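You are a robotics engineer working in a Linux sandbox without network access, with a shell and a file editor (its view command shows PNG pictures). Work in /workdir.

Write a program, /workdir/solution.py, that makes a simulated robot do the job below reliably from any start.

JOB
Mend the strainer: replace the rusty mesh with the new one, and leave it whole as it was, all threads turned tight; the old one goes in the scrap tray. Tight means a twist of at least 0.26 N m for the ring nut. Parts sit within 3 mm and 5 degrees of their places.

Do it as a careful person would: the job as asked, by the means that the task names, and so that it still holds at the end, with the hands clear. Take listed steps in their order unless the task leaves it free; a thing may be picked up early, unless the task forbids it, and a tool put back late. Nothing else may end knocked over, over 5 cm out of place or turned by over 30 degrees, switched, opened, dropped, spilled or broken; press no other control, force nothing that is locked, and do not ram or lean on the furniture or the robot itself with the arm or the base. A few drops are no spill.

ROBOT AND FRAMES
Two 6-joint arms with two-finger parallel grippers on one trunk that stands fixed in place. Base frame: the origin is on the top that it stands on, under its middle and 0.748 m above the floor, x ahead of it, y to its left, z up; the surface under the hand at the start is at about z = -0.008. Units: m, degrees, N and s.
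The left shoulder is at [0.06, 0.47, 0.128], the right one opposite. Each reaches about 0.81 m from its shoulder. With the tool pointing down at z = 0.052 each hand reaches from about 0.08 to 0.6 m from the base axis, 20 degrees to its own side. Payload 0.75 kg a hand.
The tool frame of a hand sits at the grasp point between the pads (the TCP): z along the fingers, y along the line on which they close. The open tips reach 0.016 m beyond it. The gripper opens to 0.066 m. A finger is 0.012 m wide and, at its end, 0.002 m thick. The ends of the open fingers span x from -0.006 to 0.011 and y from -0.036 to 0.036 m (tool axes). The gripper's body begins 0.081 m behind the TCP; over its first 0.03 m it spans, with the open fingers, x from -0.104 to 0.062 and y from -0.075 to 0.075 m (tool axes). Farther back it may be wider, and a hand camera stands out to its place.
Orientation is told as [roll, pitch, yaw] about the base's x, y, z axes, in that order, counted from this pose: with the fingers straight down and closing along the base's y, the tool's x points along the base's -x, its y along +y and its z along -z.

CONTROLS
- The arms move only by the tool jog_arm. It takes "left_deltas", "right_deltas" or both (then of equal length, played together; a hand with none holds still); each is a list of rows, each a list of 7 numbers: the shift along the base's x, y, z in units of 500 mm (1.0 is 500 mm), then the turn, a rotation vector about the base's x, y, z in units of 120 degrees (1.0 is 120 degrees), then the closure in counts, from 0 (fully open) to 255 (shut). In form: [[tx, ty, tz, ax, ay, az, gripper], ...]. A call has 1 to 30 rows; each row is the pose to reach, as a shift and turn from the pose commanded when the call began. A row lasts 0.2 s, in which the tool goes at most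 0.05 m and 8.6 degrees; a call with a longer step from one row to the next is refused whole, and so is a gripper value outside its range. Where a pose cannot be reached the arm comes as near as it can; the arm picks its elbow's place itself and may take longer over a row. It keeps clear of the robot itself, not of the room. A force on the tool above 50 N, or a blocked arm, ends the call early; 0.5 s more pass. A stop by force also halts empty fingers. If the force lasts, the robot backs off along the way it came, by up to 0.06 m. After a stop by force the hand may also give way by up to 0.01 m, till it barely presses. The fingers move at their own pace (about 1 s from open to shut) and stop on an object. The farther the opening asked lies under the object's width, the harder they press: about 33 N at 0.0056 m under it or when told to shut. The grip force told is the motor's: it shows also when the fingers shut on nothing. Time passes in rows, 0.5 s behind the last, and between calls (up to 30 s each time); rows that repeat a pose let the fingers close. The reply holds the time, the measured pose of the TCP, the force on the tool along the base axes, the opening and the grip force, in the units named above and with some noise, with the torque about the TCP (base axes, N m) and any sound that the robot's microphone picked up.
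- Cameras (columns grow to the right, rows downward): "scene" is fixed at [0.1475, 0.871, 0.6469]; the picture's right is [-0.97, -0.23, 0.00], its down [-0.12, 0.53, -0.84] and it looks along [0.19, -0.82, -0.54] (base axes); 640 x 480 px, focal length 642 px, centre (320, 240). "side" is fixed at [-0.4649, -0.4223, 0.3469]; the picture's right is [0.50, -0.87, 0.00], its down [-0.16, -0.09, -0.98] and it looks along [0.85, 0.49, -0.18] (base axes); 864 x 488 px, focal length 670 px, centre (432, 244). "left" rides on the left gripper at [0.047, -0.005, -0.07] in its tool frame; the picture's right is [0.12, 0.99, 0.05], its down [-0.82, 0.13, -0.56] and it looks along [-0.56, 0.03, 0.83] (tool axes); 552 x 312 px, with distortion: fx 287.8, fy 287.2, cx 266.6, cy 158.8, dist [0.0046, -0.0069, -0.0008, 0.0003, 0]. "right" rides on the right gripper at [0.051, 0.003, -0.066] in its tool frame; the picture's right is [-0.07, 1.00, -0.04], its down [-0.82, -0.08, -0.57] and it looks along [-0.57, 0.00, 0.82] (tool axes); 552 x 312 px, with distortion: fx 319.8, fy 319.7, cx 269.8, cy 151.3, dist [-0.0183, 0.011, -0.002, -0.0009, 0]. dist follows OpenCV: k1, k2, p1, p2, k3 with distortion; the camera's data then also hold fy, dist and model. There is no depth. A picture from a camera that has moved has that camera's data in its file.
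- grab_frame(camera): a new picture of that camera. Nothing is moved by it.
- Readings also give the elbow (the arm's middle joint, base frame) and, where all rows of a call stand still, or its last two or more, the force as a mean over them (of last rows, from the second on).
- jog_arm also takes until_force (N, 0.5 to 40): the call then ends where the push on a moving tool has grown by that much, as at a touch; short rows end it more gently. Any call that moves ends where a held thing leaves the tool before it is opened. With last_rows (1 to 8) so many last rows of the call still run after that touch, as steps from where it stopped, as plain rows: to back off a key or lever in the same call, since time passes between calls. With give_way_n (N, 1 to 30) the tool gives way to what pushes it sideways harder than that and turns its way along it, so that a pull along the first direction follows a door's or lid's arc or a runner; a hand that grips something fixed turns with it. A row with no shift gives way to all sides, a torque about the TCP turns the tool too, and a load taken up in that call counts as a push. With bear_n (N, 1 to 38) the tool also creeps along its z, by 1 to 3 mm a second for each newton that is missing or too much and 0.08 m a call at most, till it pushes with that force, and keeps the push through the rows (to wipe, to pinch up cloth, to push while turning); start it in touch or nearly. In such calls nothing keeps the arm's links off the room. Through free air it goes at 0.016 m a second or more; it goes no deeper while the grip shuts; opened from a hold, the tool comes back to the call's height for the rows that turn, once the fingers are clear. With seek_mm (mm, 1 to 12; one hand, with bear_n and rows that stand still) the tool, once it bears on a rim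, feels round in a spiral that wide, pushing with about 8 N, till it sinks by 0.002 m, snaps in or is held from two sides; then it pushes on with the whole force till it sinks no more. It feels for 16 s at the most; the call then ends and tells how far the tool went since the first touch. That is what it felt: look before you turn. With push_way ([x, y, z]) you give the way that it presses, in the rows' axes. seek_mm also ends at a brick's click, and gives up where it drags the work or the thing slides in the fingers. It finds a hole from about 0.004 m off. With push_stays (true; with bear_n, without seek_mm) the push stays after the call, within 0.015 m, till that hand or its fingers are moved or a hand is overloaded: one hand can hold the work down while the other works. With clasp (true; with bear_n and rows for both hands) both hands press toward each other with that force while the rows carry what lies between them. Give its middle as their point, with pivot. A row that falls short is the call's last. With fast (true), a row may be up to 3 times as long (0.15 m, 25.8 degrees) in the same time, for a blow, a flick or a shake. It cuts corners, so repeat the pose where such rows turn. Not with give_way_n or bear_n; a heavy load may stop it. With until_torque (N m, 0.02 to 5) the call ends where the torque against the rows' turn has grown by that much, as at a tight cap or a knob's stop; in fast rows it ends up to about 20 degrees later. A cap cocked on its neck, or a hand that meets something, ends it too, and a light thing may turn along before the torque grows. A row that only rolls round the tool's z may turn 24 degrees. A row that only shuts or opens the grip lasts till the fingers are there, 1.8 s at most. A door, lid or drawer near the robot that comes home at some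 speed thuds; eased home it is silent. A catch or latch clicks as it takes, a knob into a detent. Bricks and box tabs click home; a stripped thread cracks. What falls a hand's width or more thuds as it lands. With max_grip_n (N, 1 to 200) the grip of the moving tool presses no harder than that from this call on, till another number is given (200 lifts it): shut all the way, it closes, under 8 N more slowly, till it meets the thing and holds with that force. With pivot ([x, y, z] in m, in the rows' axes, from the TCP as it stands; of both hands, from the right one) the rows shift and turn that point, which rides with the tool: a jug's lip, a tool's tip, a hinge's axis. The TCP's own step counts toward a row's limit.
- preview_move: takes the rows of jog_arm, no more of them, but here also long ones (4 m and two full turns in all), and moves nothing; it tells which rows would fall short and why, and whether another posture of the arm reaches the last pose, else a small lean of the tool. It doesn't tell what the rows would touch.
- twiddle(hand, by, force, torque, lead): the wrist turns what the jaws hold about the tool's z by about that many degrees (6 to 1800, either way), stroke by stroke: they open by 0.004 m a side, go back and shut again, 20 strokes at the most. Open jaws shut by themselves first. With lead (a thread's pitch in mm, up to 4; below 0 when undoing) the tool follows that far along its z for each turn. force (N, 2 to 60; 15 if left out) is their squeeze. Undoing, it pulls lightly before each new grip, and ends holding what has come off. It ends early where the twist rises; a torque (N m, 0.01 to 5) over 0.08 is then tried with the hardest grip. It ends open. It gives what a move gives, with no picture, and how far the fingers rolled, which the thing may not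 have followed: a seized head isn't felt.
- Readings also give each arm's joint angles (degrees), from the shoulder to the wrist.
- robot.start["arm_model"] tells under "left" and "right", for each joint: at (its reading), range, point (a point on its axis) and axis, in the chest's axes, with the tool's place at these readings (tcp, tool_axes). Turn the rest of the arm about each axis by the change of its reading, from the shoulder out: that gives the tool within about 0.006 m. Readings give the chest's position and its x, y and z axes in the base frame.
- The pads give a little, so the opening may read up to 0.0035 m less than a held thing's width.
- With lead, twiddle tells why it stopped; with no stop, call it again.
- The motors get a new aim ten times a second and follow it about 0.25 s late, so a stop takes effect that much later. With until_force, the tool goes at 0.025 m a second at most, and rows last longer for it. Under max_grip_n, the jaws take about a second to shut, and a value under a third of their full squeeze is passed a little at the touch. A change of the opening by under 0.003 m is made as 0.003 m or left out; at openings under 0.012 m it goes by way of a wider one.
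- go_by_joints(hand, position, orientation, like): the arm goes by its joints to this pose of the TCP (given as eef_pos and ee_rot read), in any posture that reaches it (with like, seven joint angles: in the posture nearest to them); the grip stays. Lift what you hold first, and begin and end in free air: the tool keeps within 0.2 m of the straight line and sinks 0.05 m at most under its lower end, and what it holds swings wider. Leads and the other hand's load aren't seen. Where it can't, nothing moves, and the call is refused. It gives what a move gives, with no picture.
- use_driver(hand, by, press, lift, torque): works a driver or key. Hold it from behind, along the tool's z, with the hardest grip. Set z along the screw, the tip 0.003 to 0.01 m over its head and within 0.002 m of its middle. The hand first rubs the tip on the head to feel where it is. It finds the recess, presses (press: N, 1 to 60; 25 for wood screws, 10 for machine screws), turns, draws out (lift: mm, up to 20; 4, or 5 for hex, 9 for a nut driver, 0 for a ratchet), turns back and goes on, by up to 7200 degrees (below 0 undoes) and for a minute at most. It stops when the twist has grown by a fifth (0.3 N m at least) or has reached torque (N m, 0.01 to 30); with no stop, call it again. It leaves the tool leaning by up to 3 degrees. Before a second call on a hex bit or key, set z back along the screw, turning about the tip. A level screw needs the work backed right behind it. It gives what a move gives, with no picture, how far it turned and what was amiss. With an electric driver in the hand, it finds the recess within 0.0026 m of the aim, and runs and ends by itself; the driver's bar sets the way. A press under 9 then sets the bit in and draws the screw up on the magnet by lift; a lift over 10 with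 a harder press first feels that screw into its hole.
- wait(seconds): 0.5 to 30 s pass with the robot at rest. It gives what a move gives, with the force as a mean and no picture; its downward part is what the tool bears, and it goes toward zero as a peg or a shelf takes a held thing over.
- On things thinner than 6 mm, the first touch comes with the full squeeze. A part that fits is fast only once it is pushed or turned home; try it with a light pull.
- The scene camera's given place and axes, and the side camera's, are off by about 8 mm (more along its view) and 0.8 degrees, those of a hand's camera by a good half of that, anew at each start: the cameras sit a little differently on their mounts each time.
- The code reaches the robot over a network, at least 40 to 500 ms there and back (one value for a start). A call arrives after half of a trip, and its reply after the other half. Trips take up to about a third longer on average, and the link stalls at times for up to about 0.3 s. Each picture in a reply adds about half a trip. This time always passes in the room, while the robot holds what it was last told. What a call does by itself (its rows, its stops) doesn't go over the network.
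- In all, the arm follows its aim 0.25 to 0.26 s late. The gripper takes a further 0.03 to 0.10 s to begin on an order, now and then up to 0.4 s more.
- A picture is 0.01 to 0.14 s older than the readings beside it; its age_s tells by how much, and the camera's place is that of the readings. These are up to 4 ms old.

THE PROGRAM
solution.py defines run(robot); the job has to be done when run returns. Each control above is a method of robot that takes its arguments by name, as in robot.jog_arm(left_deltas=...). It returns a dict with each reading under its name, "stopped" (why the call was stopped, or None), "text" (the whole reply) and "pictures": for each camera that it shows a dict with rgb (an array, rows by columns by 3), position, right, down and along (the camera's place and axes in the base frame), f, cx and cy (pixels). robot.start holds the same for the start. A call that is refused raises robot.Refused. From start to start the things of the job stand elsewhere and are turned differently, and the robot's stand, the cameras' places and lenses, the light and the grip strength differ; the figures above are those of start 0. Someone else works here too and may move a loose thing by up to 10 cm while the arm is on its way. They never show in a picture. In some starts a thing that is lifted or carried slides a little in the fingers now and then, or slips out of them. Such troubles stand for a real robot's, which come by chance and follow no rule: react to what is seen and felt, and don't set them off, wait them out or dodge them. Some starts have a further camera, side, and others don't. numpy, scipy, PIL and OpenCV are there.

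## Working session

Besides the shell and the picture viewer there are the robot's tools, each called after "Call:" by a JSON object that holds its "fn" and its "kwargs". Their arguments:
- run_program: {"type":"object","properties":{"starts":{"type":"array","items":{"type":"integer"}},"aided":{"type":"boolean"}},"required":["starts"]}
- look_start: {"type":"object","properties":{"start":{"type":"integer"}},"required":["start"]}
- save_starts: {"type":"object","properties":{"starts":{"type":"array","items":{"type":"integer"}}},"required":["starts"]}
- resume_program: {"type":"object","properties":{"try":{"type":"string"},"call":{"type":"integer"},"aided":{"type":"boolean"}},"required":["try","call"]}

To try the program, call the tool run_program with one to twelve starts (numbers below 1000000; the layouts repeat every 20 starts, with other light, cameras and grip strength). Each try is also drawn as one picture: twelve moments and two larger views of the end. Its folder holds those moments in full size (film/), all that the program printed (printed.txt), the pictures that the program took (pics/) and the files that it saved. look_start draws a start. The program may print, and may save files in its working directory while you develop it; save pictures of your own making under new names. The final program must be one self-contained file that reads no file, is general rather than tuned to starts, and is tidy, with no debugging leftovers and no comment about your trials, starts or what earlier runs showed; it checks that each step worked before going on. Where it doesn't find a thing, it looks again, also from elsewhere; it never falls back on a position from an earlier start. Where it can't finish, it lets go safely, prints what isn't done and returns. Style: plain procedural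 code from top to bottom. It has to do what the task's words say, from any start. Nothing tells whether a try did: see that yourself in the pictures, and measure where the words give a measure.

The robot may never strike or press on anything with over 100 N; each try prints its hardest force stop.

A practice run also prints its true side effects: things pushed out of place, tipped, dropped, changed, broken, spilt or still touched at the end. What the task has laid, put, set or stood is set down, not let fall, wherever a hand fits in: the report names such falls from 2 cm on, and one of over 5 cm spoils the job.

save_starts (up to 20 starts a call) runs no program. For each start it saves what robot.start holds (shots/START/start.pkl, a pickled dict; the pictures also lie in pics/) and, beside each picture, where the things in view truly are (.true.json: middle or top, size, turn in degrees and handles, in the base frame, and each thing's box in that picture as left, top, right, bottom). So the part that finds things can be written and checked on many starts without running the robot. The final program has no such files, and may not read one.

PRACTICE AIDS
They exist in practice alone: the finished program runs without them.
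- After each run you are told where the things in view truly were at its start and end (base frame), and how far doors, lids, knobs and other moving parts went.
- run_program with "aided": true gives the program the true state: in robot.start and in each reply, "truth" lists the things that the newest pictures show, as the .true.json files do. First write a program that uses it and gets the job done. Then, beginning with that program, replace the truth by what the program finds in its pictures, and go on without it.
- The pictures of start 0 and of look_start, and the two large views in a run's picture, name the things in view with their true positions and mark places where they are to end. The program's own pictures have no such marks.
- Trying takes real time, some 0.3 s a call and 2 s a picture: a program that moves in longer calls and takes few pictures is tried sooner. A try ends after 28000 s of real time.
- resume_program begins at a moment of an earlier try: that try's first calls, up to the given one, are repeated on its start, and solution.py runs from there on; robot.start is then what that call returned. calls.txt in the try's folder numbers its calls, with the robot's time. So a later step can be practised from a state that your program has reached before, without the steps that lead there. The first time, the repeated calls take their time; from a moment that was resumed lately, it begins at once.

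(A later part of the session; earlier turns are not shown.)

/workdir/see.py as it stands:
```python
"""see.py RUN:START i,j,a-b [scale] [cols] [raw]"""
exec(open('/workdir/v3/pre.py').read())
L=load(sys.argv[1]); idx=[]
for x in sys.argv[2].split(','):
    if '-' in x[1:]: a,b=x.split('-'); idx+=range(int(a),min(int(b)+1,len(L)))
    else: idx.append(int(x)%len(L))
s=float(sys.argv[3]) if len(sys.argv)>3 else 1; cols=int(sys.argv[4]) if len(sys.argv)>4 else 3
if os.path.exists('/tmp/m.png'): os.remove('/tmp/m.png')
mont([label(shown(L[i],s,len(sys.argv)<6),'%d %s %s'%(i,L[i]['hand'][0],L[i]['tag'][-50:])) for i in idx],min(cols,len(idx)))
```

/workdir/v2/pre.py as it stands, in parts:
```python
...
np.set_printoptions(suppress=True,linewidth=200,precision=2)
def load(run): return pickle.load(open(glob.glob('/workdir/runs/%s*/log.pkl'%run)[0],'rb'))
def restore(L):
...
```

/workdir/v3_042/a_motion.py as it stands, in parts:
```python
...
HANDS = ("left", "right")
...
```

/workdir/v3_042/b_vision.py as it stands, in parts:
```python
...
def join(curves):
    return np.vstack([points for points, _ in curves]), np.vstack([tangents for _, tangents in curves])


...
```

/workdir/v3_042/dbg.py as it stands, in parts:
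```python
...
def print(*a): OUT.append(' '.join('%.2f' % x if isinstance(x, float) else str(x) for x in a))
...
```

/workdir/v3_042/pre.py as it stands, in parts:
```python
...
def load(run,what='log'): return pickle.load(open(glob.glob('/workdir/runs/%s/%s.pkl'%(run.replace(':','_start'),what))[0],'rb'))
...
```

```bash
cd /workdir && cat v3/f_handle.py; cat runs/045_start219/out.txt | cut -c1-200 | head -80
```

```text
# ---------------------------------------------------------------- handling parts

MEETING = np.array([200.0, 0.0, 265.0])


def upright(hand, spot, R):
    """The tool pose near these axes at which the held part stands on a spot; with none, the TCP is there."""
    held = S.held[hand]
    if not held:
        return spot, R
    R = turn_onto(R @ held.axes[:, 2], UP) @ R
    return spot - R @ held.origin, R


def seize(hand, name, origin, axes):
    """Shut the fingers on a part that has this pose."""
    kind = PARTS[name]
    p, R = place(hand), tool_axes(hand)
    if abs(grip(hand, 0) - kind.width) > 4:
        raise Trouble("the fingers missed the %s" % name)
    S.held[hand] = types.SimpleNamespace(name=name, stack=dict(kind.carried), origin=R.T @ (origin - p) * [1, 0, 1], axes=R.T @ axes)
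    S.loose.pop(name, None)


def release(hand):
    """Let the held part go and rise clear of it."""
    kind = PARTS[S.held[hand].name]
    ease(hand)
    p, R, top = place(hand), tool_axes(hand), hull(S.held[hand].stack, *held_pose(hand))[:, 2].max()
    S.held[hand] = None
    grip(hand, kind.gape)
    glide(hand, drawn_in(hand, np.r_[p[:2], top + 30], R), R, 10)


def close_in(hand, name, foot, R):
    """The last step before a grip: the plug's short handle is found by touching the disc under it."""
    if name == "plug":
        grip(hand, 20)
        if not feel(hand, foot + 18 * UP, R, 6):
            raise Trouble("the fingers did not meet the plug")


def take(hand, name, tilt=0.0):
    """Pick up a loose part."""
    kind = PARTS[name]
    fit = find_standing(hand, name)
    R = stance(hand, fit.origin + kind.hold * UP, kind.gape, tilt, but=[name])
    travel(hand, fit.origin + (kind.height + 35) * UP, R)
    for height, across in ((kind.height + 25, 2), (kind.height + 12, 1.2), (kind.hold, 0.8), (kind.hold, 1.2)):
        fit.axes = np.eye(3)
        fit = follow(watch(hand), name, fit)
        settle(hand, fit.origin + height * UP, R, across)
        if height > kind.height + 20:
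            grip(hand, kind.gape)
    close_in(hand, name, fit.origin, R)
    seize(hand, name, fit.origin, np.eye(3))
    watch(hand)
    glide(hand, place(hand) + 30 * UP, R, 10)
    watch(hand)


def take_lying(hand, name, fit):
    """Pick up a lying mesh by one end, from the board's side if there is room; the hand leans away from the mast."""
    kind, middle = PARTS[name], middle_of(name, fit)

    def axes_for(yaw):
        way = about_z(yaw)[:, 0]
        bank = -15 * np.sign(np.cross(way, middle)[2]) if norm(middle[:2]) < 150 else 0
        return turn(way * bank) @ posture(yaw, 35), way

    def merit(yaw):
        R, way = axes_for(yaw)
        room = min(clearance(middle - 17 * way + 10 * UP, R, kind.gape, obstacles(hand, [name])), 0)
        return room - max(0, abs(wrap(yaw - outward(hand, middle))) - 120) - 10 * np.sign(way @ (S.head[hand] - middle))

    yaw = max((bearing(fit.axes[:, 2]) + flip for flip in (0, 180)), key=merit)
    R, way = axes_for(yaw)
    travel(hand, middle - 30 * way - 85 * R[:, 2], R)
    grip(hand, kind.gape)
    for distance in (45, 20, 6):
        fit = follow(watch(hand), name, fit)
        R, way = axes_for(yaw + wrap(bearing(fit.axes[:, 2]) - yaw, 180))
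        p = middle_of(name, fit) - 17 * way + 11 * np.cross(way, R[:, 1]) - distance * R[:, 2]
        settle(hand, p, R, 1.5)
    fit = follow(watch(hand), name, fit)
    if not feel(hand, p - 18 * UP, R, 5):
        raise Trouble("the fingers did not get down to the %s" % name)
    ease(hand)
    seize(hand, name, middle_of(name, fit) + way * kind.height / 2, turn_onto(UP, -way))
    glide(hand, place(hand) - 60 * R[:, 2], R, 10)
    watch(hand)


def ready_place(hand):
    return MEETING + [35, 175 * SIDE[hand], 0]


def detect_offer(view, stack, origin, axes, reach):
    """The mesh that the other hand holds out, within this reach of a guess."""
    places = [entry for z in np.linspace(-0.5, 0.5, 5) * reach for entry in scan(view, stack, origin + z * axes[:, 2], axes, reach, axes[:, :2])]
    for spread in ((5, 5, 8, 4, 4, 0.01), (2, 2, 4, 2, 2, 0.01)):
        fits = close_fits(view, stack, places + [(1, origin, axes)], spread, 0)
        places = [(fit.score, fit.origin, fit.axes) for fit in fits]
    if not fits:
        raise Trouble("the %s hand does not see the mesh" % view.hand)
    return clearest(fits)


def reach_for_offer(hand, stack, origin, axes, facing):
    """Bring the open fingers round the free end of the mesh; they go on only where two looks agree."""
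    fit, depths = detect_offer(watch(hand), stack, origin, axes, 55), [-50, -25, -8, 4, 13]
    for _ in range(10):
        R = turn_onto(facing[:, 2], fit.axes[:, 2]) @ facing
        settle(hand, fit.origin + R @ [15 if depths[0] < -30 else 0, 0, depths[0]], R, 1.5, 1.5)
        before, fit = fit, detect_offer(watch(hand), stack, fit.origin, fit.axes, 30 if depths[0] < -20 else 8)
        print("apart", depths[0], fit.score, tool_axes(hand).T @ (fit.origin - place(hand)))  # DBG
        depths = depths[1:] if norm(fit.origin - before.origin) < 4 + abs(depths[0]) / 8 else depths
        if not depths:
            return fit
    raise Trouble("the %s hand does not get to the mesh" % hand)


def hand_over(giver, name):
    """One hand holds a mesh out sideways, by itself or by its plug; the other grips its free end and draws it away."""
    taker, held = OTHER[giver], S.held[giver]
    toward = np.array([0.0, SIDE[giver], 0.0])
    stack = {shape: foot - held.stack["mesh"] for shape, foot in held.stack.items()}
    offer = DOWN if "plug" in stack else posture(-90 * SIDE[giver], 35)
    offer, facing = turn_onto(offer @ held.axes[:, 2], toward) @ offer, turn_onto(-UP, toward) @ DOWN
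    grip(taker, WIDE)
    for hand in (giver, taker):
        travel(hand, ready_place(hand), DOWN)
    S.at_work = set(HANDS)
    try:
        glide(giver, MEETING - offer @ (held.origin + held.stack["mesh"] * held.axes[:, 2]), offer)
        glide(taker, MEETING - 85 * toward + 30 * facing[:, 0], facing)
        watch(giver)
        origin, axes = held_pose(giver)
        fit = reach_for_offer(taker, stack, origin + held.stack["mesh"] * axes[:, 2], axes, facing)
        seize(taker, name, fit.origin + PARTS[name].height * fit.axes[:, 2], fit.axes @ DOWN)
        if "plug" not in stack:
            S.held[giver] = None
            grip(giver, WIDE)
        glide(taker, place(taker) - 45 * fit.axes[:, 2], tool_axes(taker), 3)
        del held.stack["mesh"]
    finally:
        for hand in (taker, giver):
            glide(hand, ready_place(hand), DOWN)
    for hand in HANDS:
        watch(hand)


def find_standing(hand, name):
    """Find a loose part; a lying mesh is first passed to the other hand, which stands it up."""
    for _ in range(3):
        take_turn(hand)
        grip(hand, WIDE)
        fit, helper = find_part(hand, name), OTHER[hand]
        if fit.axes[2, 2] > 0.5:
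            return fit
        set_aside(helper, helper)
        take_turn(hand)
        take_lying(hand, name, fit)
        hand_over(hand, name)
        set_aside(helper, hand)
    raise Trouble("the %s does not stay upright" % name)


def set_aside(hand, fetcher):
    if S.held[hand]:
        take_turn(hand)
        put_down(hand, free_spot(hand, S.held[hand].name, fetcher))


def put_down(hand, spot):
    """Stand the held part on a spot."""
    name = S.held[hand].name
    kind = PARTS[name]
    R = stance(hand, spot + kind.hold * UP, kind.gape, but=["tray"] if name == "old mesh" else [])
    spot = spot - min(S.held[hand].stack.values()) * UP
    travel(hand, *upright(hand, spot + 35 * UP, R))
    watch(hand)
    glide(hand, *upright(hand, spot + 12 * UP, R), 10)
    if not feel(hand, *upright(hand, spot - 20 * UP, R), 6):
        raise Trouble("the %s found no footing" % name)
    S.loose[name] = S.last_seen[name] = held_pose(hand)[0]
    release(hand)


def head_stance(hand, height):
    """Tool axes for work on the head, with its pipes to either side of the picture where the reach allows."""
    p = S.head[hand] + height * UP
    tilt = tilt_for(hand, p)
    offset = wrap(S.heading[hand] + 90 - outward(hand, p), 180)
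    return posture(outward(hand, p) + (0 if tilt else offset), tilt)


def hover(hand, height, R, across=0.7):
    """Bring the held part's foot, or else the TCP, onto the head's axis at this height."""
    for _ in range(4):
        settle(hand, *upright(hand, S.head[hand] + height * UP, R), across)
        view = watch(hand)
        sight_head(view)
        miss = upright(hand, S.head[hand] + height * UP, R)[0] - place(hand)
        if norm(miss[:2]) < across + 0.2 and abs(miss[2]) < 2.5:
            break
    return view


def come_over(hand, height, R):
    travel(hand, *upright(hand, S.head[hand] + height * UP, R))
    sight_head(watch(hand), (5, 5, 4, 1, 1, 4))
    hover(hand, height, R, 1.5)


def lift_off(hand, name):
    """Draw the uppermost part off the head."""
    kind = PARTS[name]
    foot = S.stack[kind.shape]
    grip(hand, WIDE)
    find_head(hand)
    R = head_stance(hand, foot + kind.hold + kind.draw)
    come_over(hand, foot + kind.height + 28, R)
    grip(hand, kind.gape)
    hover(hand, foot + kind.hold, R, 0.9)
    close_in(hand, name, S.head[hand] + foot * UP, R)
    seize(hand, name, S.head[hand] + foot * UP, np.eye(3))
    p = place(hand)
    glide(hand, p + 12 * UP, R, 3)
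    for _ in range(6):
        if place(hand)[2] < p[2] + 8:
            nudge(hand, 3)
    view, rise = watch(hand), place(hand)[2] - p[2]
    fits = [track(view, {"head": 0}, S.head[hand] + z * UP, about_z(S.heading[hand]), (2, 2, 1.5, 1, 1, 3)) for z in (0, rise)]
    print("lift", name, rise, support(hand), *[x for fit in fits for x in (fit.score, fit.origin - S.head[hand])])  # DBG
    if rise < 8 or best(fits).origin[2] > S.head[hand][2] + 0.6 * rise:
        feel(hand, p - 3 * UP, R, 6)
        release(hand)
        raise Trouble("the %s does not come off" % name)
    set_stage(kind.stage - 1)
    glide(hand, p + kind.draw * UP, R, 6)


def pass_gate(hand, before, behind, leeway, R):
    """Line the held part up at one height and lower it past another; where it catches, try a little to the side."""
    if held_pose(hand)[0][2] > S.head[hand][2] + before + 15:
        feel(hand, *upright(hand, S.head[hand] + (before + 4) * UP, R), 7, 5)
    for offset in spots_round(np.zeros(3), ((0, 1), (leeway, 5), (1.9 * leeway, 8))):
        hover(hand, before, R, 0.6)
        feel(hand, *upright(hand, S.head[hand] + offset + (behind - 1) * UP, R), 8)
        print("gate", S.held[hand].name, held_pose(hand)[0] - S.head[hand], behind)  # DBG
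        if held_pose(hand)[0][2] < S.head[hand][2] + behind:
            return
    raise Trouble("the %s does not go in" % S.held[hand].name)


def seat(hand, name):
    """Lower the held part onto the head and push it home."""
    kind = PARTS[name]
    home = SEATS[kind.shape]
    find_head(hand, yaw_of(head_stance(hand, home + kind.hold + kind.draw)))
    R = head_stance(hand, home + kind.hold + kind.draw)
    come_over(hand, home + kind.draw, R)
    for before, behind, leeway in kind.gates:
        pass_gate(hand, home + before, home + behind, leeway, R)
    feel(hand, *upright(hand, S.head[hand] + (home - 8) * UP, R), 8)
    feel(hand, place(hand) - 15 * UP, tool_axes(hand), kind.push)
    print("seat", name, held_pose(hand)[0] - S.head[hand])  # DBG
    set_stage(kind.stage)
    release(hand)
#0 survey t 0.00 L 0 M 0
skew left -0.39 [69.5 28.7 -0.6] [-0.5 -0.8  1.3]
skew right 0.66 [ 67.9 -29.5  -0.9] [-1.9  1.8 -0.2]
#1 open_up t 30.20 L 9 M 12
palm [-0.3  0.7 76.4]
grip [0.7 0.2 0.4] 0.15
grip [ 0.3 -1.1  0. ] 1.46
grip [0.4 0.2 0. ] 3.71
grip [-0.4 -0.2 -0.6] 4.83
grip [ 0.8 -0.5 -0.3] 5.67
lift bowl 8.40 -4.00 0.35 [0.  0.3 0.1] 0.23 [-0.3 -1.2  2.8]
#2 draw_plug t 239.90 L 34 M 155
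Trouble: the fingers did not meet the plug.
Trouble: the fingers did not meet the plug.
Trouble: the fingers did not meet the plug.
Trouble: the fingers did not meet the plug.
Trouble: the fingers did not meet the plug.
Not done: draw the plug.
Not done: take the old mesh out.
Not done: put the old mesh in the tray.
Not done: fit the new mesh.
Not done: fit the plug.
Not done: press the plug home.
Not done: fit the bowl.
Not done: tighten the ring nut.
#3 clear_hands t 395.30 L 55 M 252
```

```bash
cd /workdir && python3 see.py 045:219 22-39 0.8 4; python3 - <<'E'
exec(open('/workdir/v3/pre.py').read())
L=load('045:219')
for i,l in enumerate(L[18:42],18): print(i,l['hand'],l['tag'][-70:],round(l['reply']['t'],1))
E
```

```text
18 right open_up/unscrew/grip_ring/swivel/watch 112.5
19 right open_up/unscrew/grip_ring/hover/watch 114.6
20 right open_up/unscrew/grip_ring/swivel/watch 134.2
21 right open_up/unscrew/grip_ring/hover/watch 140.2
22 right open_up/unscrew/grip_ring/swivel/watch 161.6
23 right open_up/unscrew/grip_ring/hover/watch 164.7
24 right open_up/free_spot/watch 194.5
25 right open_up/free_spot/watch 196.0
26 right open_up/free_spot/watch 197.5
27 right open_up/free_spot/watch 199.0
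28 right open_up/lift_off/find_head/gaze/watch 205.1
29 right open_up/lift_off/come_over/watch 209.5
30 right open_up/lift_off/come_over/hover/watch 210.7
31 right open_up/lift_off/hover/watch 217.5
32 right open_up/lift_off/watch 220.9
33 right open_up/put_down/watch 230.2
34 left draw_plug/lift_off/find_head/gaze/watch 248.8
35 left draw_plug/lift_off/come_over/watch 254.6
36 left draw_plug/lift_off/come_over/hover/watch 256.2
37 left draw_plug/lift_off/hover/watch 259.6
38 left draw_plug/lift_off/find_head/gaze/watch 277.0
39 left draw_plug/lift_off/come_over/watch 282.9
40 left draw_plug/lift_off/come_over/hover/watch 285.4
41 left draw_plug/lift_off/hover/watch 288.8
```

View /tmp/m.png

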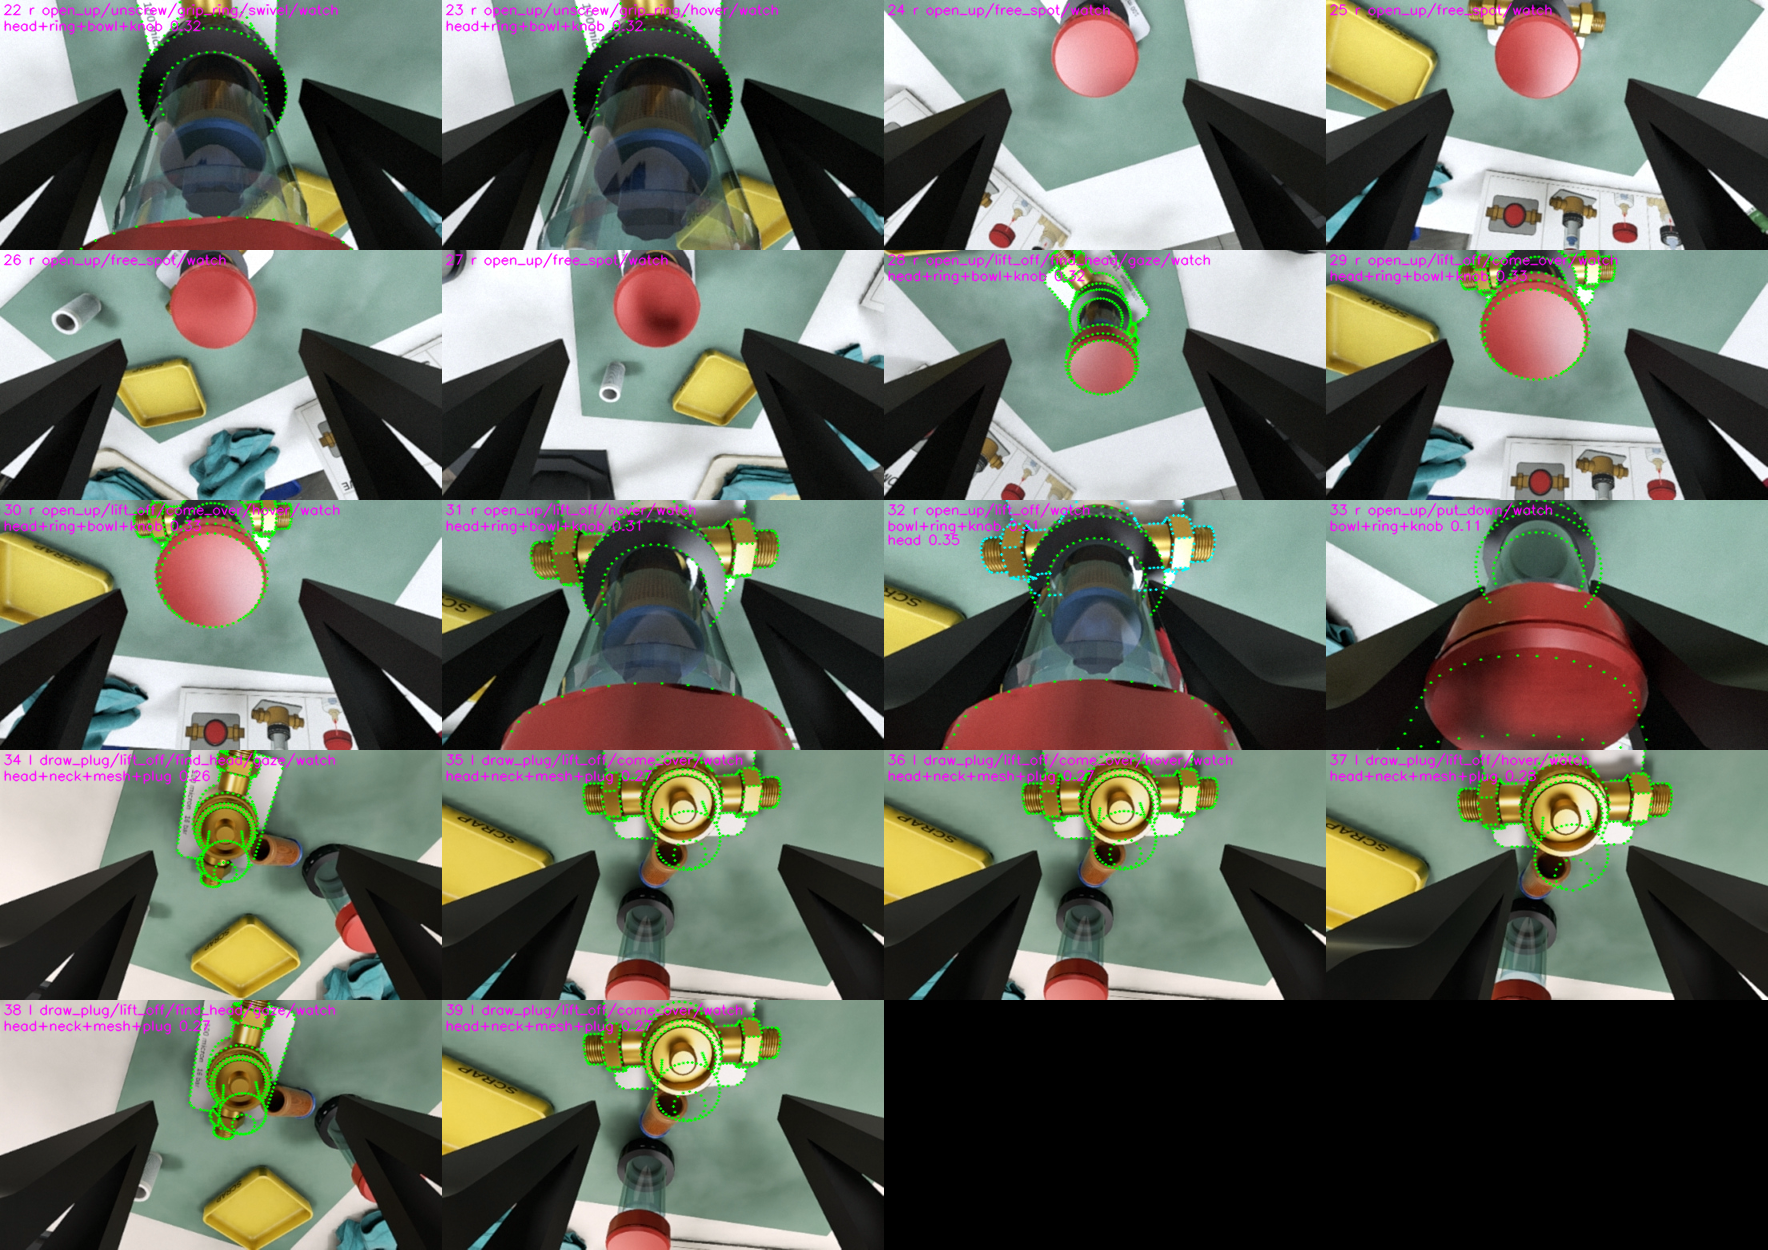

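```bash
cd /workdir && cat v3/dbg.py; cat tr.py; cat runs/045_start219/printed.txt | tail -5; python3 - <<'E'
exec(open('/workdir/v3/pre.py').read())
M=load('045:219','moves')
print(M[0].keys())
for i,m in enumerate(M):
    r=m.get('reply',m)
    if 216<r['t']<241:
        print(i,round(r['t'],1),m.get('tag','')[-40:],np.array(r['right_eef_pos'])*1000,r['right_contact_force'],r['right_width'],r['right_gripper_force'],r['stopped'], [x for x in r['text'].split('\n') if ':' not in x[:25]][:3])
E
```

```text
import pickle, copy, sys, zlib, base64, traceback
np.set_printoptions(suppress=True, precision=1, linewidth=200)
LOG, MOVES, STEPS, TRUTH, CALLS = [], [], [], {}, [0]
def _who():
    f, o = sys._getframe(2), []
    while f and f.f_code.co_name not in ('attempt', 'run'):
        if not f.f_code.co_name.startswith(('_', '<')): o.append(f.f_code.co_name)
        f = f.f_back
    return '/'.join(o[::-1])
def _state(): return copy.deepcopy({k: x for k, x in vars(S).items() if k not in ('robot', 'reply')})
def _reply(): return {k: x for k, x in S.reply.items() if k not in ('pictures', 'truth', 'arm_model')}
def _truth(r):
    for t in r.get('truth') or []: TRUTH[t['name']] = dict(t, t=r.get('t'))
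def look(hand):
    r = S.robot.grab_frame(camera=hand); _truth(r)
    v = make_view(hand, r['pictures'][hand], opening(hand))
    pic = dict(v.picture); pic['rgb'] = cv2.imencode('.jpg', pic['rgb'], [cv2.IMWRITE_JPEG_QUALITY, 97, cv2.IMWRITE_JPEG_SAMPLING_FACTOR, cv2.IMWRITE_JPEG_SAMPLING_FACTOR_444])[1]
    LOG.append(dict(hand=hand, picture=pic, width=opening(hand), truth=r.get('truth'), reply=_reply(), tag=_who(), state=_state(), fits=[], move=len(MOVES)))
    v.log = LOG[-1]
    return v
_track = track
def track(view, stack, origin, axes, spread, pivot=0.0):
    f = _track(view, stack, origin, axes, spread, pivot)
    if hasattr(view, 'log'): view.log['fits'].append(dict(by=_who().split('/')[-1], stack=dict(stack), guess=origin, origin=f.origin, axes=f.axes, score=f.score, seen=f.seen, eye=view.eye, cam=view.axes))
    return f
_play = play
def play(hand, poses):
    q0, l0, a0 = read_joints(hand), lead(hand), S.aim[hand][0]
    try: _play(hand, poses)
    finally:
        MOVES.append(dict(hand=hand, q0=q0, l0=l0, q1=read_joints(hand), l1=lead(hand), n=len(poses), t=S.reply['t'], F=S.reply[hand + '_contact_force'], T=S.reply[hand + '_ft_torque'], tw=twist(hand), by=_who(), w=opening(hand), heard=S.reply.get('heard'), stopped=S.reply['stopped'], p=place(hand), R=tool_axes(hand), head=S.head.get(hand), aim=S.aim[hand][0], foot=held_pose(hand)[0] if S.held[hand] else None))
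        if S.reply['stopped'] or S.reply.get('heard'): print('   !!', S.reply['t'], hand, _who(), S.reply['stopped'], S.reply.get('heard'))
_attempt = attempt
def attempt(step, *arguments):
    STEPS.append(dict(state=_state(), reply=_reply(), look=len(LOG), move=len(MOVES), name=step.__name__, args=arguments))
    if RESUME and len(STEPS) <= RESUME[0]: return
    if len(STEPS) > STOP: raise SystemError('stop')
    print('#%d' % (len(STEPS) - 1), step.__name__, *arguments[:2], 't', S.reply['t'], 'L', len(LOG), 'M', len(MOVES))
    return _attempt(step, *arguments)
_begin = begin
def begin(robot):
    if RESUME: vars(S).update(pickle.loads(zlib.decompress(base64.b64decode(RESUME[1])))); S.robot = robot
    else: _begin(robot)
_run = run
_print = print
OUT = []
def print(*a): OUT.append(' '.join('%.2f' % x if isinstance(x, float) else str(x) for x in a))
def run(robot):
    try: _run(robot)
    except Exception: OUT.append('END ' + (traceback.format_exc()[-500:] if sys.exc_info()[0] is not SystemError else ""))
    finally:
        for n, x in (('log', LOG), ('moves', MOVES), ('steps', STEPS)): pickle.dump(x, open(n + '.pkl', 'wb'))
        open('out.txt', 'w').write('\n'.join(OUT) + '\n')
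        _print('\n'.join(o[:300] for o in OUT if o.startswith(('Trouble', 'END', 'Not done'))), 'steps', len(STEPS), 't', S.reply['t'], 'L', len(LOG), 'M', len(MOVES))
"""tr.py RUN:START m0 m1 : moves and looks"""
exec(open('/workdir/v3/pre.py').read())
L=load(sys.argv[1]); M=load(sys.argv[1],'moves'); a,b=int(sys.argv[2]),int(sys.argv[3]); names=sys.argv[4].split(',') if len(sys.argv)>4 else []
f1=lambda v:','.join('%.1f'%x for x in v); f0=lambda v:','.join('%.0f'%x for x in v)
last=None
for i in range(a,min(b,len(M)+1)):
    for j,l in enumerate(L):
        if l['move']==i:
            best={}
            for f in l['fits']:
                k=tuple(f['stack'])
                if k not in best or f['score']>best[k]['score']: best[k]=f
            print('\n  L%d'%j,*['%s %.2f d%s a%s;'%(k[0],f['score'],f1(f['origin']-f['guess']),f1(f['axes'][:2,2]*57)) for k,f in best.items()],*['T:%s %s z%.0f y%.0f t%d'%(t['name'][-4:],f0(np.array(t['centre'][:2])*1000),t['foot_top_z'][0]*1000,t['yaw'],t['tilt']) for t in l['truth'] or [] if any(n in t['name'] for n in names)],end=''); last=None
    if i==len(M): break
    m=M[i]; h=m['head'] if m['head'] is not None else 0; by='/'.join(m['by'].split('/')[-3:])
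    if by==last and ('creep' in by): print(' | %s/%.0f'%(f1((m['p'] if m['foot'] is None else m['foot'])-h),m['F'][2]),m['heard'] or '',end='')
    elif by==last and 'turn_ring' in by: print(' | %.0f %.1f F%.0f T%.2f'%(m['q1'][5],(m['p']-h)[2],m['F'][2],m['tw']),m['heard'] or '',end='')
    else: print('\n%d'%i,m['hand'][0],by,f1(m['p']-h),'y%.0f'%yaw_of(m['R']),'F',f0(m['F']),'w%.1f'%m['w'],'' if m['foot'] is None else 'foot '+f1(m['foot']-h),m['heard'] or '',m['stopped'] or '',end='')
    last=by
print()
Not done: fit the new mesh.
Not done: fit the plug.
Not done: press the plug home.
Not done: fit the bowl.
Not done: tighten the ring nut. steps 4 t 404.3 L 55 M 255
dict_keys(['hand', 'q0', 'l0', 'q1', 'l1', 'n', 't', 'F', 'T', 'tw', 'by', 'w', 'heard', 'stopped', 'p', 'R', 'head', 'aim', 'foot'])Traceback (most recent call last):
  File "<stdin>", line 7, in <module>
KeyError: 'right_eef_pos'
```

```bash
cd /workdir && ls runs/045_start219 runs/045_start219/film; python3 see.py 045:219 31-33 1.2 3 raw
```

```text
runs/045_start219:
calls.txt
film
film.png
log.pkl
moves.pkl
out.txt
pics
printed.txt
solution.py
steps.pkl

runs/045_start219/film:
00_0s.png
01_25s.png
02_47s.png
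03_64s.png
04_88s.png
05_112s.png
06_141s.png
07_180s.png
08_230s.png
09_272s.png
10_337s.png
11_404s.png
```

View /tmp/m.png

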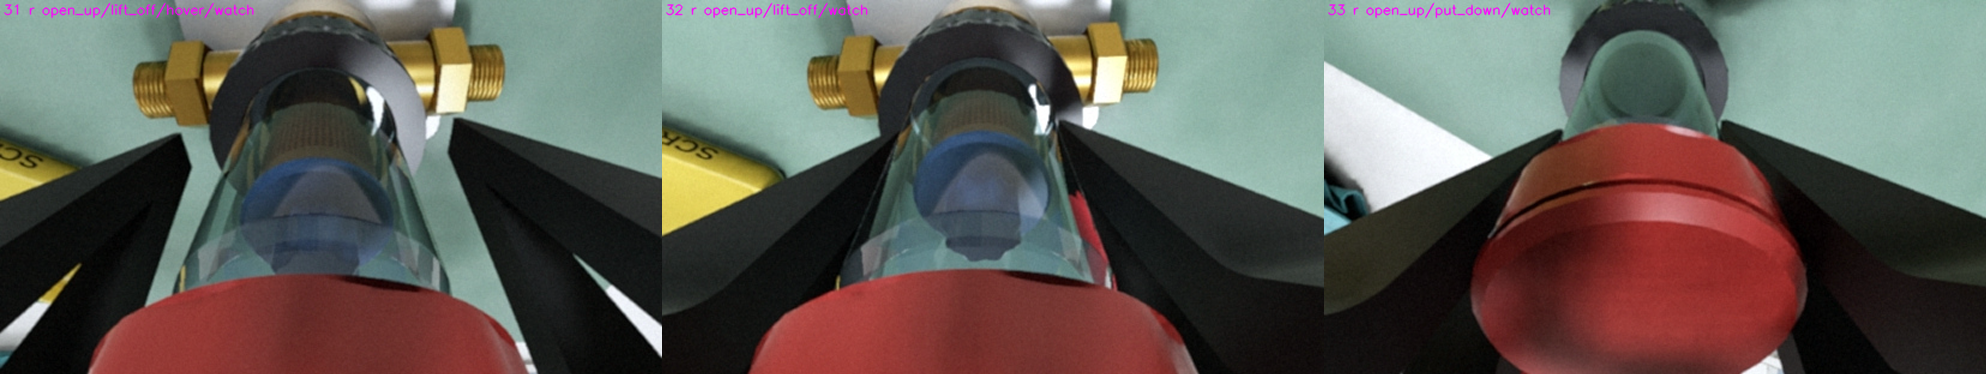

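```bash
cd /workdir && python3 tr.py 045:219 135 156 bowl,plug,old; echo; python3 tr.py 045:218 125 170 bowl | grep -A14 seize | cut -c1-220; sed -n 170,195p runs/045_start219/calls.txt
```

```text
  L28 head 0.32 d0.4,-0.6,-1.0 a-0.2,0.7; T:plug 258,-21 z92 y-82 t0 T:bowl 258,-21 z49 y-82 t0
135 r come_over/travel/glide -0.8,-1.0,181.2 y8 F -1,-5,-2 w66.1   
136 r come_over/travel/glide -0.8,0.2,179.3 y8 F 0,2,2 w66.1   
  L29 head 0.33 d0.6,-1.0,0.2 a0.1,-0.1; T:plug 258,-21 z92 y-82 t0 T:bowl 258,-21 z49 y-82 t0
137 r hover/settle/creep 1.2,0.6,177.0 y8 F -0,0,2 w66.1   
  L30 head 0.33 d0.2,0.1,0.1 a-0.0,-0.0; T:plug 258,-21 z92 y-82 t0 T:bowl 258,-21 z49 y-82 t0
138 r lift_off/grip/nudge 1.2,0.6,177.0 y8 F -0,-0,1 w66.1   
139 r hover/settle/glide 1.4,-0.4,93.4 y8 F 0,1,2 w66.1   
140 r hover/settle/creep -1.2,0.8,91.9 y8 F 1,0,1 w66.1    | -0.9,-0.4,92.1/-1  | 0.4,-0.0,93.5/-0 
  L31 head 0.31 d-0.3,-0.3,1.1 a0.4,0.1; T:plug 258,-21 z92 y-82 t0 T:bowl 258,-21 z49 y-82 t0
143 r seize/grip/nudge 0.9,0.1,92.4 y8 F -1,-2,2 w38.0   
144 r open_up/lift_off/glide 0.3,-0.2,100.8 y8 F 0,-1,-4 w38.0 foot 0.0,-0.5,58.4  
  L32 bowl 0.31 d-0.5,0.1,-0.8 a0.9,-0.0; head 0.35 d0.0,0.3,0.1 a-0.4,-0.5; T:plug 258,-21 z92 y-82 t0 T:bowl 257,-21 z58 y-82 t0
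145 r open_up/lift_off/glide 1.6,-0.2,171.3 y8 F -0,0,-3 w38.4 foot 0.7,-0.6,128.2  
146 r put_down/travel/glide 1.4,-0.0,177.0 y8 F -1,-2,-3 w38.4 foot 0.5,-0.2,133.9  
147 r put_down/travel/glide 118.0,-20.4,175.1 y37 F -5,-6,-4 w38.4 foot 117.8,-21.0,132.0  
148 r put_down/travel/glide 124.3,-16.2,81.1 y37 F 1,1,0 w38.4 foot 124.3,-16.5,38.0  
  L33 bowl 0.11 d-0.7,-0.5,-10.0 a3.8,1.3; T:plug 329,-34 z-8 y-110 t134 T:bowl 383,-39 z12 y-53 t1
149 r open_up/put_down/glide 124.9,-16.0,67.7 y37 F -0,-3,18 w38.4 foot 124.4,-16.2,24.2  
150 r put_down/feel/nudge 125.0,-16.0,67.6 y37 F -1,-3,18 w38.4 foot 124.5,-16.1,24.1  
151 r release/ease/nudge 125.0,-15.8,67.6 y37 F -2,-4,9 w38.4 foot 124.5,-15.9,24.1  
152 r release/ease/nudge 125.1,-15.8,67.7 y37 F -2,-4,1 w38.4 foot 124.6,-16.0,24.2  
153 r release/grip/nudge 125.2,-15.9,67.6 y37 F -1,-1,-0 w66.1   
154 r put_down/release/glide 124.8,-16.3,150.4 y37 F -4,-6,-3 w66.1   
155 r withdraw/travel/glide 124.5,-16.7,153.6 y37 F -5,-6,-3 w66.1   

132 l seize/grip/nudge 0.2,0.8,91.1 y9 F 1,-1,4 w36.9   
133 l open_up/lift_off/glide 0.6,0.6,102.1 y9 F -0,-0,-3 w36.9 foot 0.2,0.7,60.7  
  L36 bowl 0.35 d0.3,-0.8,-0.4 a0.6,0.8; head 0.35 d0.2,0.3,0.0 a-0.3,-0.8; T:bowl 221,56 z61 y-63 t0
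134 l open_up/lift_off/glide -0.1,1.2,172.3 y9 F 0,-0,-2 w36.9 foot -0.1,0.4,130.5  
135 l put_down/travel/glide -0.1,1.5,175.6 y9 F -0,-0,-3 w36.9 foot -0.1,0.7,133.8  
136 l put_down/travel/glide -2.6,150.7,180.5 y-44 F 1,-3,1 w36.9 foot -2.3,149.7,138.7  
137 l put_down/travel/glide -0.8,150.1,80.9 y-44 F 1,0,2 w36.9 foot -0.6,149.7,39.1  
  L37 bowl 0.42 d-0.0,-0.1,-0.2 a-0.0,0.1; T:bowl 221,208 z40 y-117 t1
138 l open_up/put_down/glide -0.9,150.2,57.8 y-44 F 0,0,1 w36.9 foot -0.6,149.7,15.8  
139 l put_down/feel/creep -1.2,150.6,55.6 y-44 F 1,-0,1 w36.9 foot -1.0,150.3,13.6   | -0.7,150.0,11.6/1  | -1.9,150.3,8.3/1  | -1.3,150.3,7.2/-0  | -1.3,149.3,4.9/1  | -1.3,150.2,3.6/2  | -1.7,150.5,0.3/1  | -0.4,149.8,
148 l put_down/feel/nudge -1.5,150.1,39.4 y-44 F -1,1,10 w36.9 foot -1.2,149.5,-2.6  
149 l release/ease/nudge -1.5,150.1,39.4 y-44 F 0,-2,7 w36.9 foot -1.2,149.5,-2.6  
150 l release/ease/nudge -2.7,151.9,39.4 y-44 F 0,-1,1 w36.9 foot -2.6,151.7,-2.6  
151 l release/grip/nudge -3.1,152.8,39.3 y-44 F 0,1,-1 w65.9   
152 l put_down/release/glide -2.4,152.4,130.2 y-44 F 0,-1,-2 w65.9   
--
165 l seize/grip/nudge 0.1,-0.6,121.2 y9 F 0,-0,13 w13.5   
166 l draw_plug/lift_off/glide 0.8,-0.8,131.6 y10 F 0,-0,-2 w13.5 foot 0.8,-0.7,103.3  
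  L42 plug 0.28 d-1.9,-0.9,1.0 a3.1,0.7; head 0.31 d0.0,0.2,0.1 a0.0,-0.6; T:bowl 218,209 z0 y-118 t0
167 l draw_plug/lift_off/glide -0.3,0.1,149.9 y10 F 1,-0,-2 w13.5 foot -1.0,-0.1,121.3  
168 l draw_plug/travel/glide -0.5,0.4,190.0 y10 F 0,0,-2 w13.5 foot -1.1,0.2,161.4  
169 l draw_plug/travel/glide 17.7,119.0,265.2 y0 F 2,-4,2 w13.5 foot 17.2,118.7,236.6  
170 211.8 s jog_arm
171 214.6 s jog_arm
172 215.6 s jog_arm
173 216.6 s jog_arm
174 217.5 s jog_arm
175 217.6 s grab_frame
176 219.1 s jog_arm
177 220.9 s jog_arm
178 220.9 s grab_frame
179 224.7 s jog_arm
180 225.8 s jog_arm
181 227.8 s jog_arm
182 230.2 s jog_arm
183 230.3 s grab_frame
184 232.0 s jog_arm
185 232.9 s jog_arm
186 233.9 s jog_arm
187 234.9 s jog_arm
188 237.1 s jog_arm
189 239.9 s jog_arm
190 241.1 s jog_arm
191 244.5 s jog_arm
192 245.4 s jog_arm
193 248.8 s jog_arm
194 248.9 s grab_frame
195 253.4 s jog_arm
```

View /workdir/runs/045_start219/film/08_230s.png

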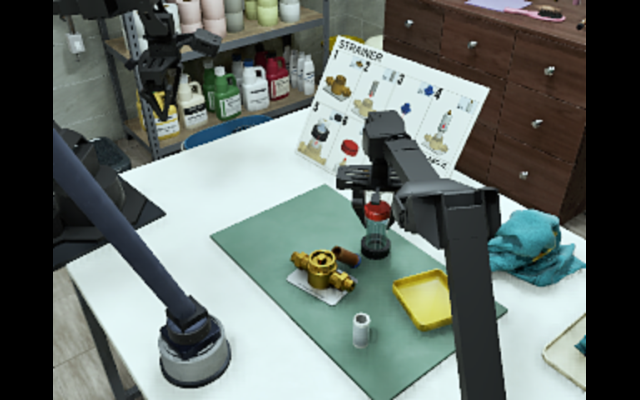

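```bash
cd /workdir && cat > sl.py <<'E'
exec(open('/workdir/v3/pre.py').read())
import re
for d in sorted(glob.glob('/workdir/runs/0*')):
    n=os.path.basename(d)
    if int(n[:3])<int(sys.argv[1]) or not os.path.exists(d+'/log.pkl'): continue
    try: L=pickle.load(open(d+'/log.pkl','rb'))
    except Exception as e: continue
    out=[]; cur={}
    for i,l in enumerate(L):
        h=l.get('state',{}).get('held')
        if not isinstance(h,dict): continue
        for hand in HANDS:
            x=h.get(hand)
            if x is None or not hasattr(x,'name'):
                if hand in cur: out.append(cur.pop(hand))
                continue
            if hand in cur and cur[hand][0]!=x.name: out.append(cur.pop(hand))
            cur.setdefault(hand,[x.name,[],[]])
            cur[hand][1].append(x.origin[2]); cur[hand][2].append(l['reply'][hand+'_width']*1000)
    out+=cur.values()
    if out: print(n.replace('_start',':'),' '.join('%s w%.1f dz%.1f'%(o[0][:3],o[2][0],o[1][-1]-o[1][min(1,len(o[1])-1)]) for o in out))
E
python3 sl.py 20
```

```text
022:0 kno w46.8 dz0.0 bow w38.1 dz0.0 old w23.9 dz-0.1 new w23.2 dz0.1 plu w13.6 dz0.1 bow w38.1 dz-0.6 kno w46.8 dz1.1
022:14 kno w46.6 dz0.0 kno w47.0 dz0.0
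022:3 kno w46.8 dz25.6
026:1 bow w37.5 dz0.0 old w23.7 dz-1.1 new w23.8 dz-0.4 plu w13.5 dz1.3 bow w37.8 dz2.6
026:2 bow w37.8 dz0.0 old w23.4 dz-0.4 plu w13.6 dz0.7 new w23.4 dz1.2
026:3 bow w37.8 dz0.0 old w23.9 dz-1.4 new w23.7 dz0.1 plu w13.4 dz1.0 bow w37.8 dz2.1
026:5 bow w37.7 dz0.0 old w23.8 dz-0.4 plu w13.5 dz0.2
026:6 bow w37.2 dz0.0 old w24.0 dz-1.9 new w24.0 dz-0.4 plu w13.6 dz-0.4
026:7 bow w37.2 dz0.0 old w23.8 dz-0.4 new w23.3 dz-0.0 plu w13.4 dz-1.2
026:8 bow w37.4 dz0.0
027:12 bow w37.9 dz0.0 old w23.8 dz-0.8 plu w13.4 dz8.4 new w23.3 dz1.5
027:2 bow w36.7 dz0.0 old w23.8 dz0.2 new w23.8 dz-1.0 plu w13.6 dz1.4 bow w36.7 dz1.7
027:5 bow w37.5 dz0.0 old w23.8 dz-0.5 new w23.2 dz-0.5 plu w13.5 dz0.0
027:6 bow w37.2 dz0.0 old w24.0 dz-2.2 new w24.0 dz-0.3 plu w13.6 dz0.2 bow w37.2 dz2.2
027:8 bow w36.8 dz0.0 old w23.8 dz-0.9 new w23.2 dz-0.6 plu w13.6 dz-0.4 bow w37.8 dz2.1
027:9 bow w37.6 dz0.0 old w23.8 dz0.3 plu w13.4 dz0.5
029:10 bow w37.1 dz0.0 old w23.8 dz-0.5 new w23.6 dz0.1 plu w13.4 dz0.7 bow w37.1 dz0.8
029:11 bow w37.8 dz0.0 old w23.7 dz0.0 new w23.7 dz-0.8 plu w13.4 dz-1.7 bow w36.7 dz2.8
029:13 bow w36.8 dz0.0 plu w13.6 dz0.5
029:14 bow w37.7 dz0.0 old w23.7 dz-1.3 new w23.7 dz-0.0 plu w13.3 dz4.8 bow w37.7 dz1.9
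029:15 bow w37.8 dz0.0 old w23.8 dz-0.7 new w23.2 dz-0.9 plu w13.4 dz-1.6 bow w36.7 dz2.5
029:2 bow w36.7 dz0.0 old w23.8 dz-0.8 new w23.8 dz-0.9 plu w13.6 dz7.6 bow w36.7 dz0.6
029:32 new w23.8 dz-1.2 new w23.5 dz0.7 bow w37.5 dz0.0 old w23.8 dz-1.0 new w23.8 dz0.1 plu w13.5 dz-1.4 bow w37.5 dz3.3
029:9 new w23.8 dz-0.9 new w23.5 dz0.7 bow w36.7 dz0.0 old w23.8 dz0.1 new w23.3 dz-0.9 plu w13.4 dz-0.0 bow w37.8 dz0.6
032:13 bow w37.7 dz0.0 plu w13.6 dz1.8
032:16 bow w36.9 dz0.0 old w23.8 dz-1.6 new w23.5 dz0.2 plu w13.5 dz-0.3 bow w36.9 dz2.3
032:17 bow w37.9 dz0.0 plu w13.4 dz0.4
032:18 bow w37.1 dz0.0 old w23.5 dz-1.7 new w23.8 dz-0.3 plu w13.6 dz-1.8 bow w37.1 dz0.9
032:19 bow w38.2 dz0.0 plu w13.6 dz-0.9
032:2 bow w37.8 dz0.0 plu w13.6 dz1.5
032:32 new w23.8 dz-0.9 new w23.8 dz0.5 bow w37.5 dz0.0 plu w13.5 dz0.4
032:9 new w23.8 dz-1.1 new w23.8 dz0.3 bow w37.8 dz0.0 plu w13.4 dz3.8
033:0 bow w38.1 dz0.0 old w23.9 dz-1.1 new w23.2 dz1.2 plu w13.6 dz-0.7 bow w38.1 dz0.8
033:1 bow w37.9 dz0.0 old w23.8 dz-2.0 new w23.8 dz-0.1 plu w13.5 dz1.5 bow w37.9 dz0.5
033:13 bow w38.0 dz0.0 old w23.7 dz0.1 new w23.7 dz0.1 plu w13.6 dz0.6 bow w37.7 dz3.5
033:17 bow w37.6 dz0.0 old w24.0 dz-1.4 new w23.1 dz-0.2 plu w13.4 dz0.5 bow w37.6 dz2.1
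033:19 bow w38.2 dz0.0 old w23.7 dz-1.8 new w23.2 dz-0.2 plu w13.6 dz-1.0 bow w38.2 dz2.3
033:2 bow w37.8 dz0.0 old w23.8 dz0.4 new w23.1 dz-1.1 plu w13.6 dz0.2 bow w37.8 dz0.4
033:3 bow w38.2 dz0.0 old w23.7 dz-2.0 new w23.7 dz0.1 plu w13.4 dz0.2 bow w38.2 dz2.5
033:32 new w23.8 dz-1.1 new w24.0 dz0.2 bow w37.7 dz0.0 old w23.8 dz-0.6 new w23.2 dz-0.6 plu w13.5 dz0.4 bow w37.7 dz2.5
033:4 bow w38.0 dz0.0 old w23.4 dz-1.5 new w23.8 dz-0.4 plu w13.5 dz-0.0 bow w38.0 dz0.8
033:9 new w23.8 dz-1.0 new w23.8 dz0.2 bow w37.8 dz0.0 old w23.8 dz-1.4 new w23.8 dz-0.3 plu w13.4 dz1.0 bow w37.8 dz3.9
034:10013 bow w37.9 dz0.0 old w23.8 dz-1.4 new w23.7 dz0.1 plu w13.5 dz0.1 bow w37.8 dz25.8
034:1005 bow w37.7 dz0.0 old w23.8 dz-0.6 new w23.1 dz-0.5 plu w13.4 dz0.8 bow w37.7 dz4.6
034:2006 bow w37.8 dz0.0 old w23.8 dz-0.4 new w23.8 dz-0.3 plu w13.7 dz-1.5 bow w36.7 dz0.6
034:3007 bow w37.7 dz0.0 old w23.7 dz-0.5 new w23.7 dz-0.5 plu w13.3 dz0.6 bow w37.7 dz1.2
034:4008 bow w37.9 dz0.0 old w23.8 dz-2.3 new w23.2 dz-1.1 plu w13.4 dz-1.2 bow w37.9 dz2.4
034:6011 bow w38.1 dz0.0 old w23.7 dz-0.1 new w23.7 dz-1.0 plu w13.4 dz-0.1 bow w38.1 dz0.6
034:7014 bow w37.7 dz0.0 old w23.5 dz-0.4 new w23.8 dz0.1 plu w13.5 dz0.3 bow w37.7 dz1.0
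034:8015 bow w37.8 dz0.0 old w23.8 dz-0.1 new w23.4 dz-0.9 plu w13.4 dz-3.3 bow w37.8 dz0.5
034:9002 bow w37.8 dz0.0 old w23.4 dz-1.8 new w23.0 dz-0.9 plu w13.7 dz-0.2 bow w37.8 dz1.0
045:10013 bow w37.8 dz0.0 old w23.8 dz-1.5 new w23.8 dz0.3 plu w13.5 dz0.7 bow w37.8 dz22.2
045:200 bow w38.1 dz0.0 old w23.7 dz-1.9 new w23.7 dz-0.1 plu w13.3 dz-2.3 bow w38.1 dz0.6
045:212 new w23.8 dz-0.4 new w24.2 dz0.3 bow w37.9 dz0.0 old w23.7 dz-1.3 new w23.2 dz2.8 plu w13.4 dz0.3 bow w37.8 dz2.8
045:216 bow w38.0 dz0.0 old w23.8 dz-1.3 new w23.4 dz0.2 plu w13.5 dz-0.1 bow w38.0 dz2.8
045:218 bow w36.9 dz0.0 old w23.8 dz-2.2 new w23.6 dz-0.1 plu w13.5 dz-1.3 bow w37.1 dz1.0
045:219 bow w38.0 dz0.0
045:5010 bow w37.8 dz0.0 old w23.7 dz-0.7 new w23.7 dz-0.1 plu w13.5 dz0.4 bow w37.8 dz1.2
```

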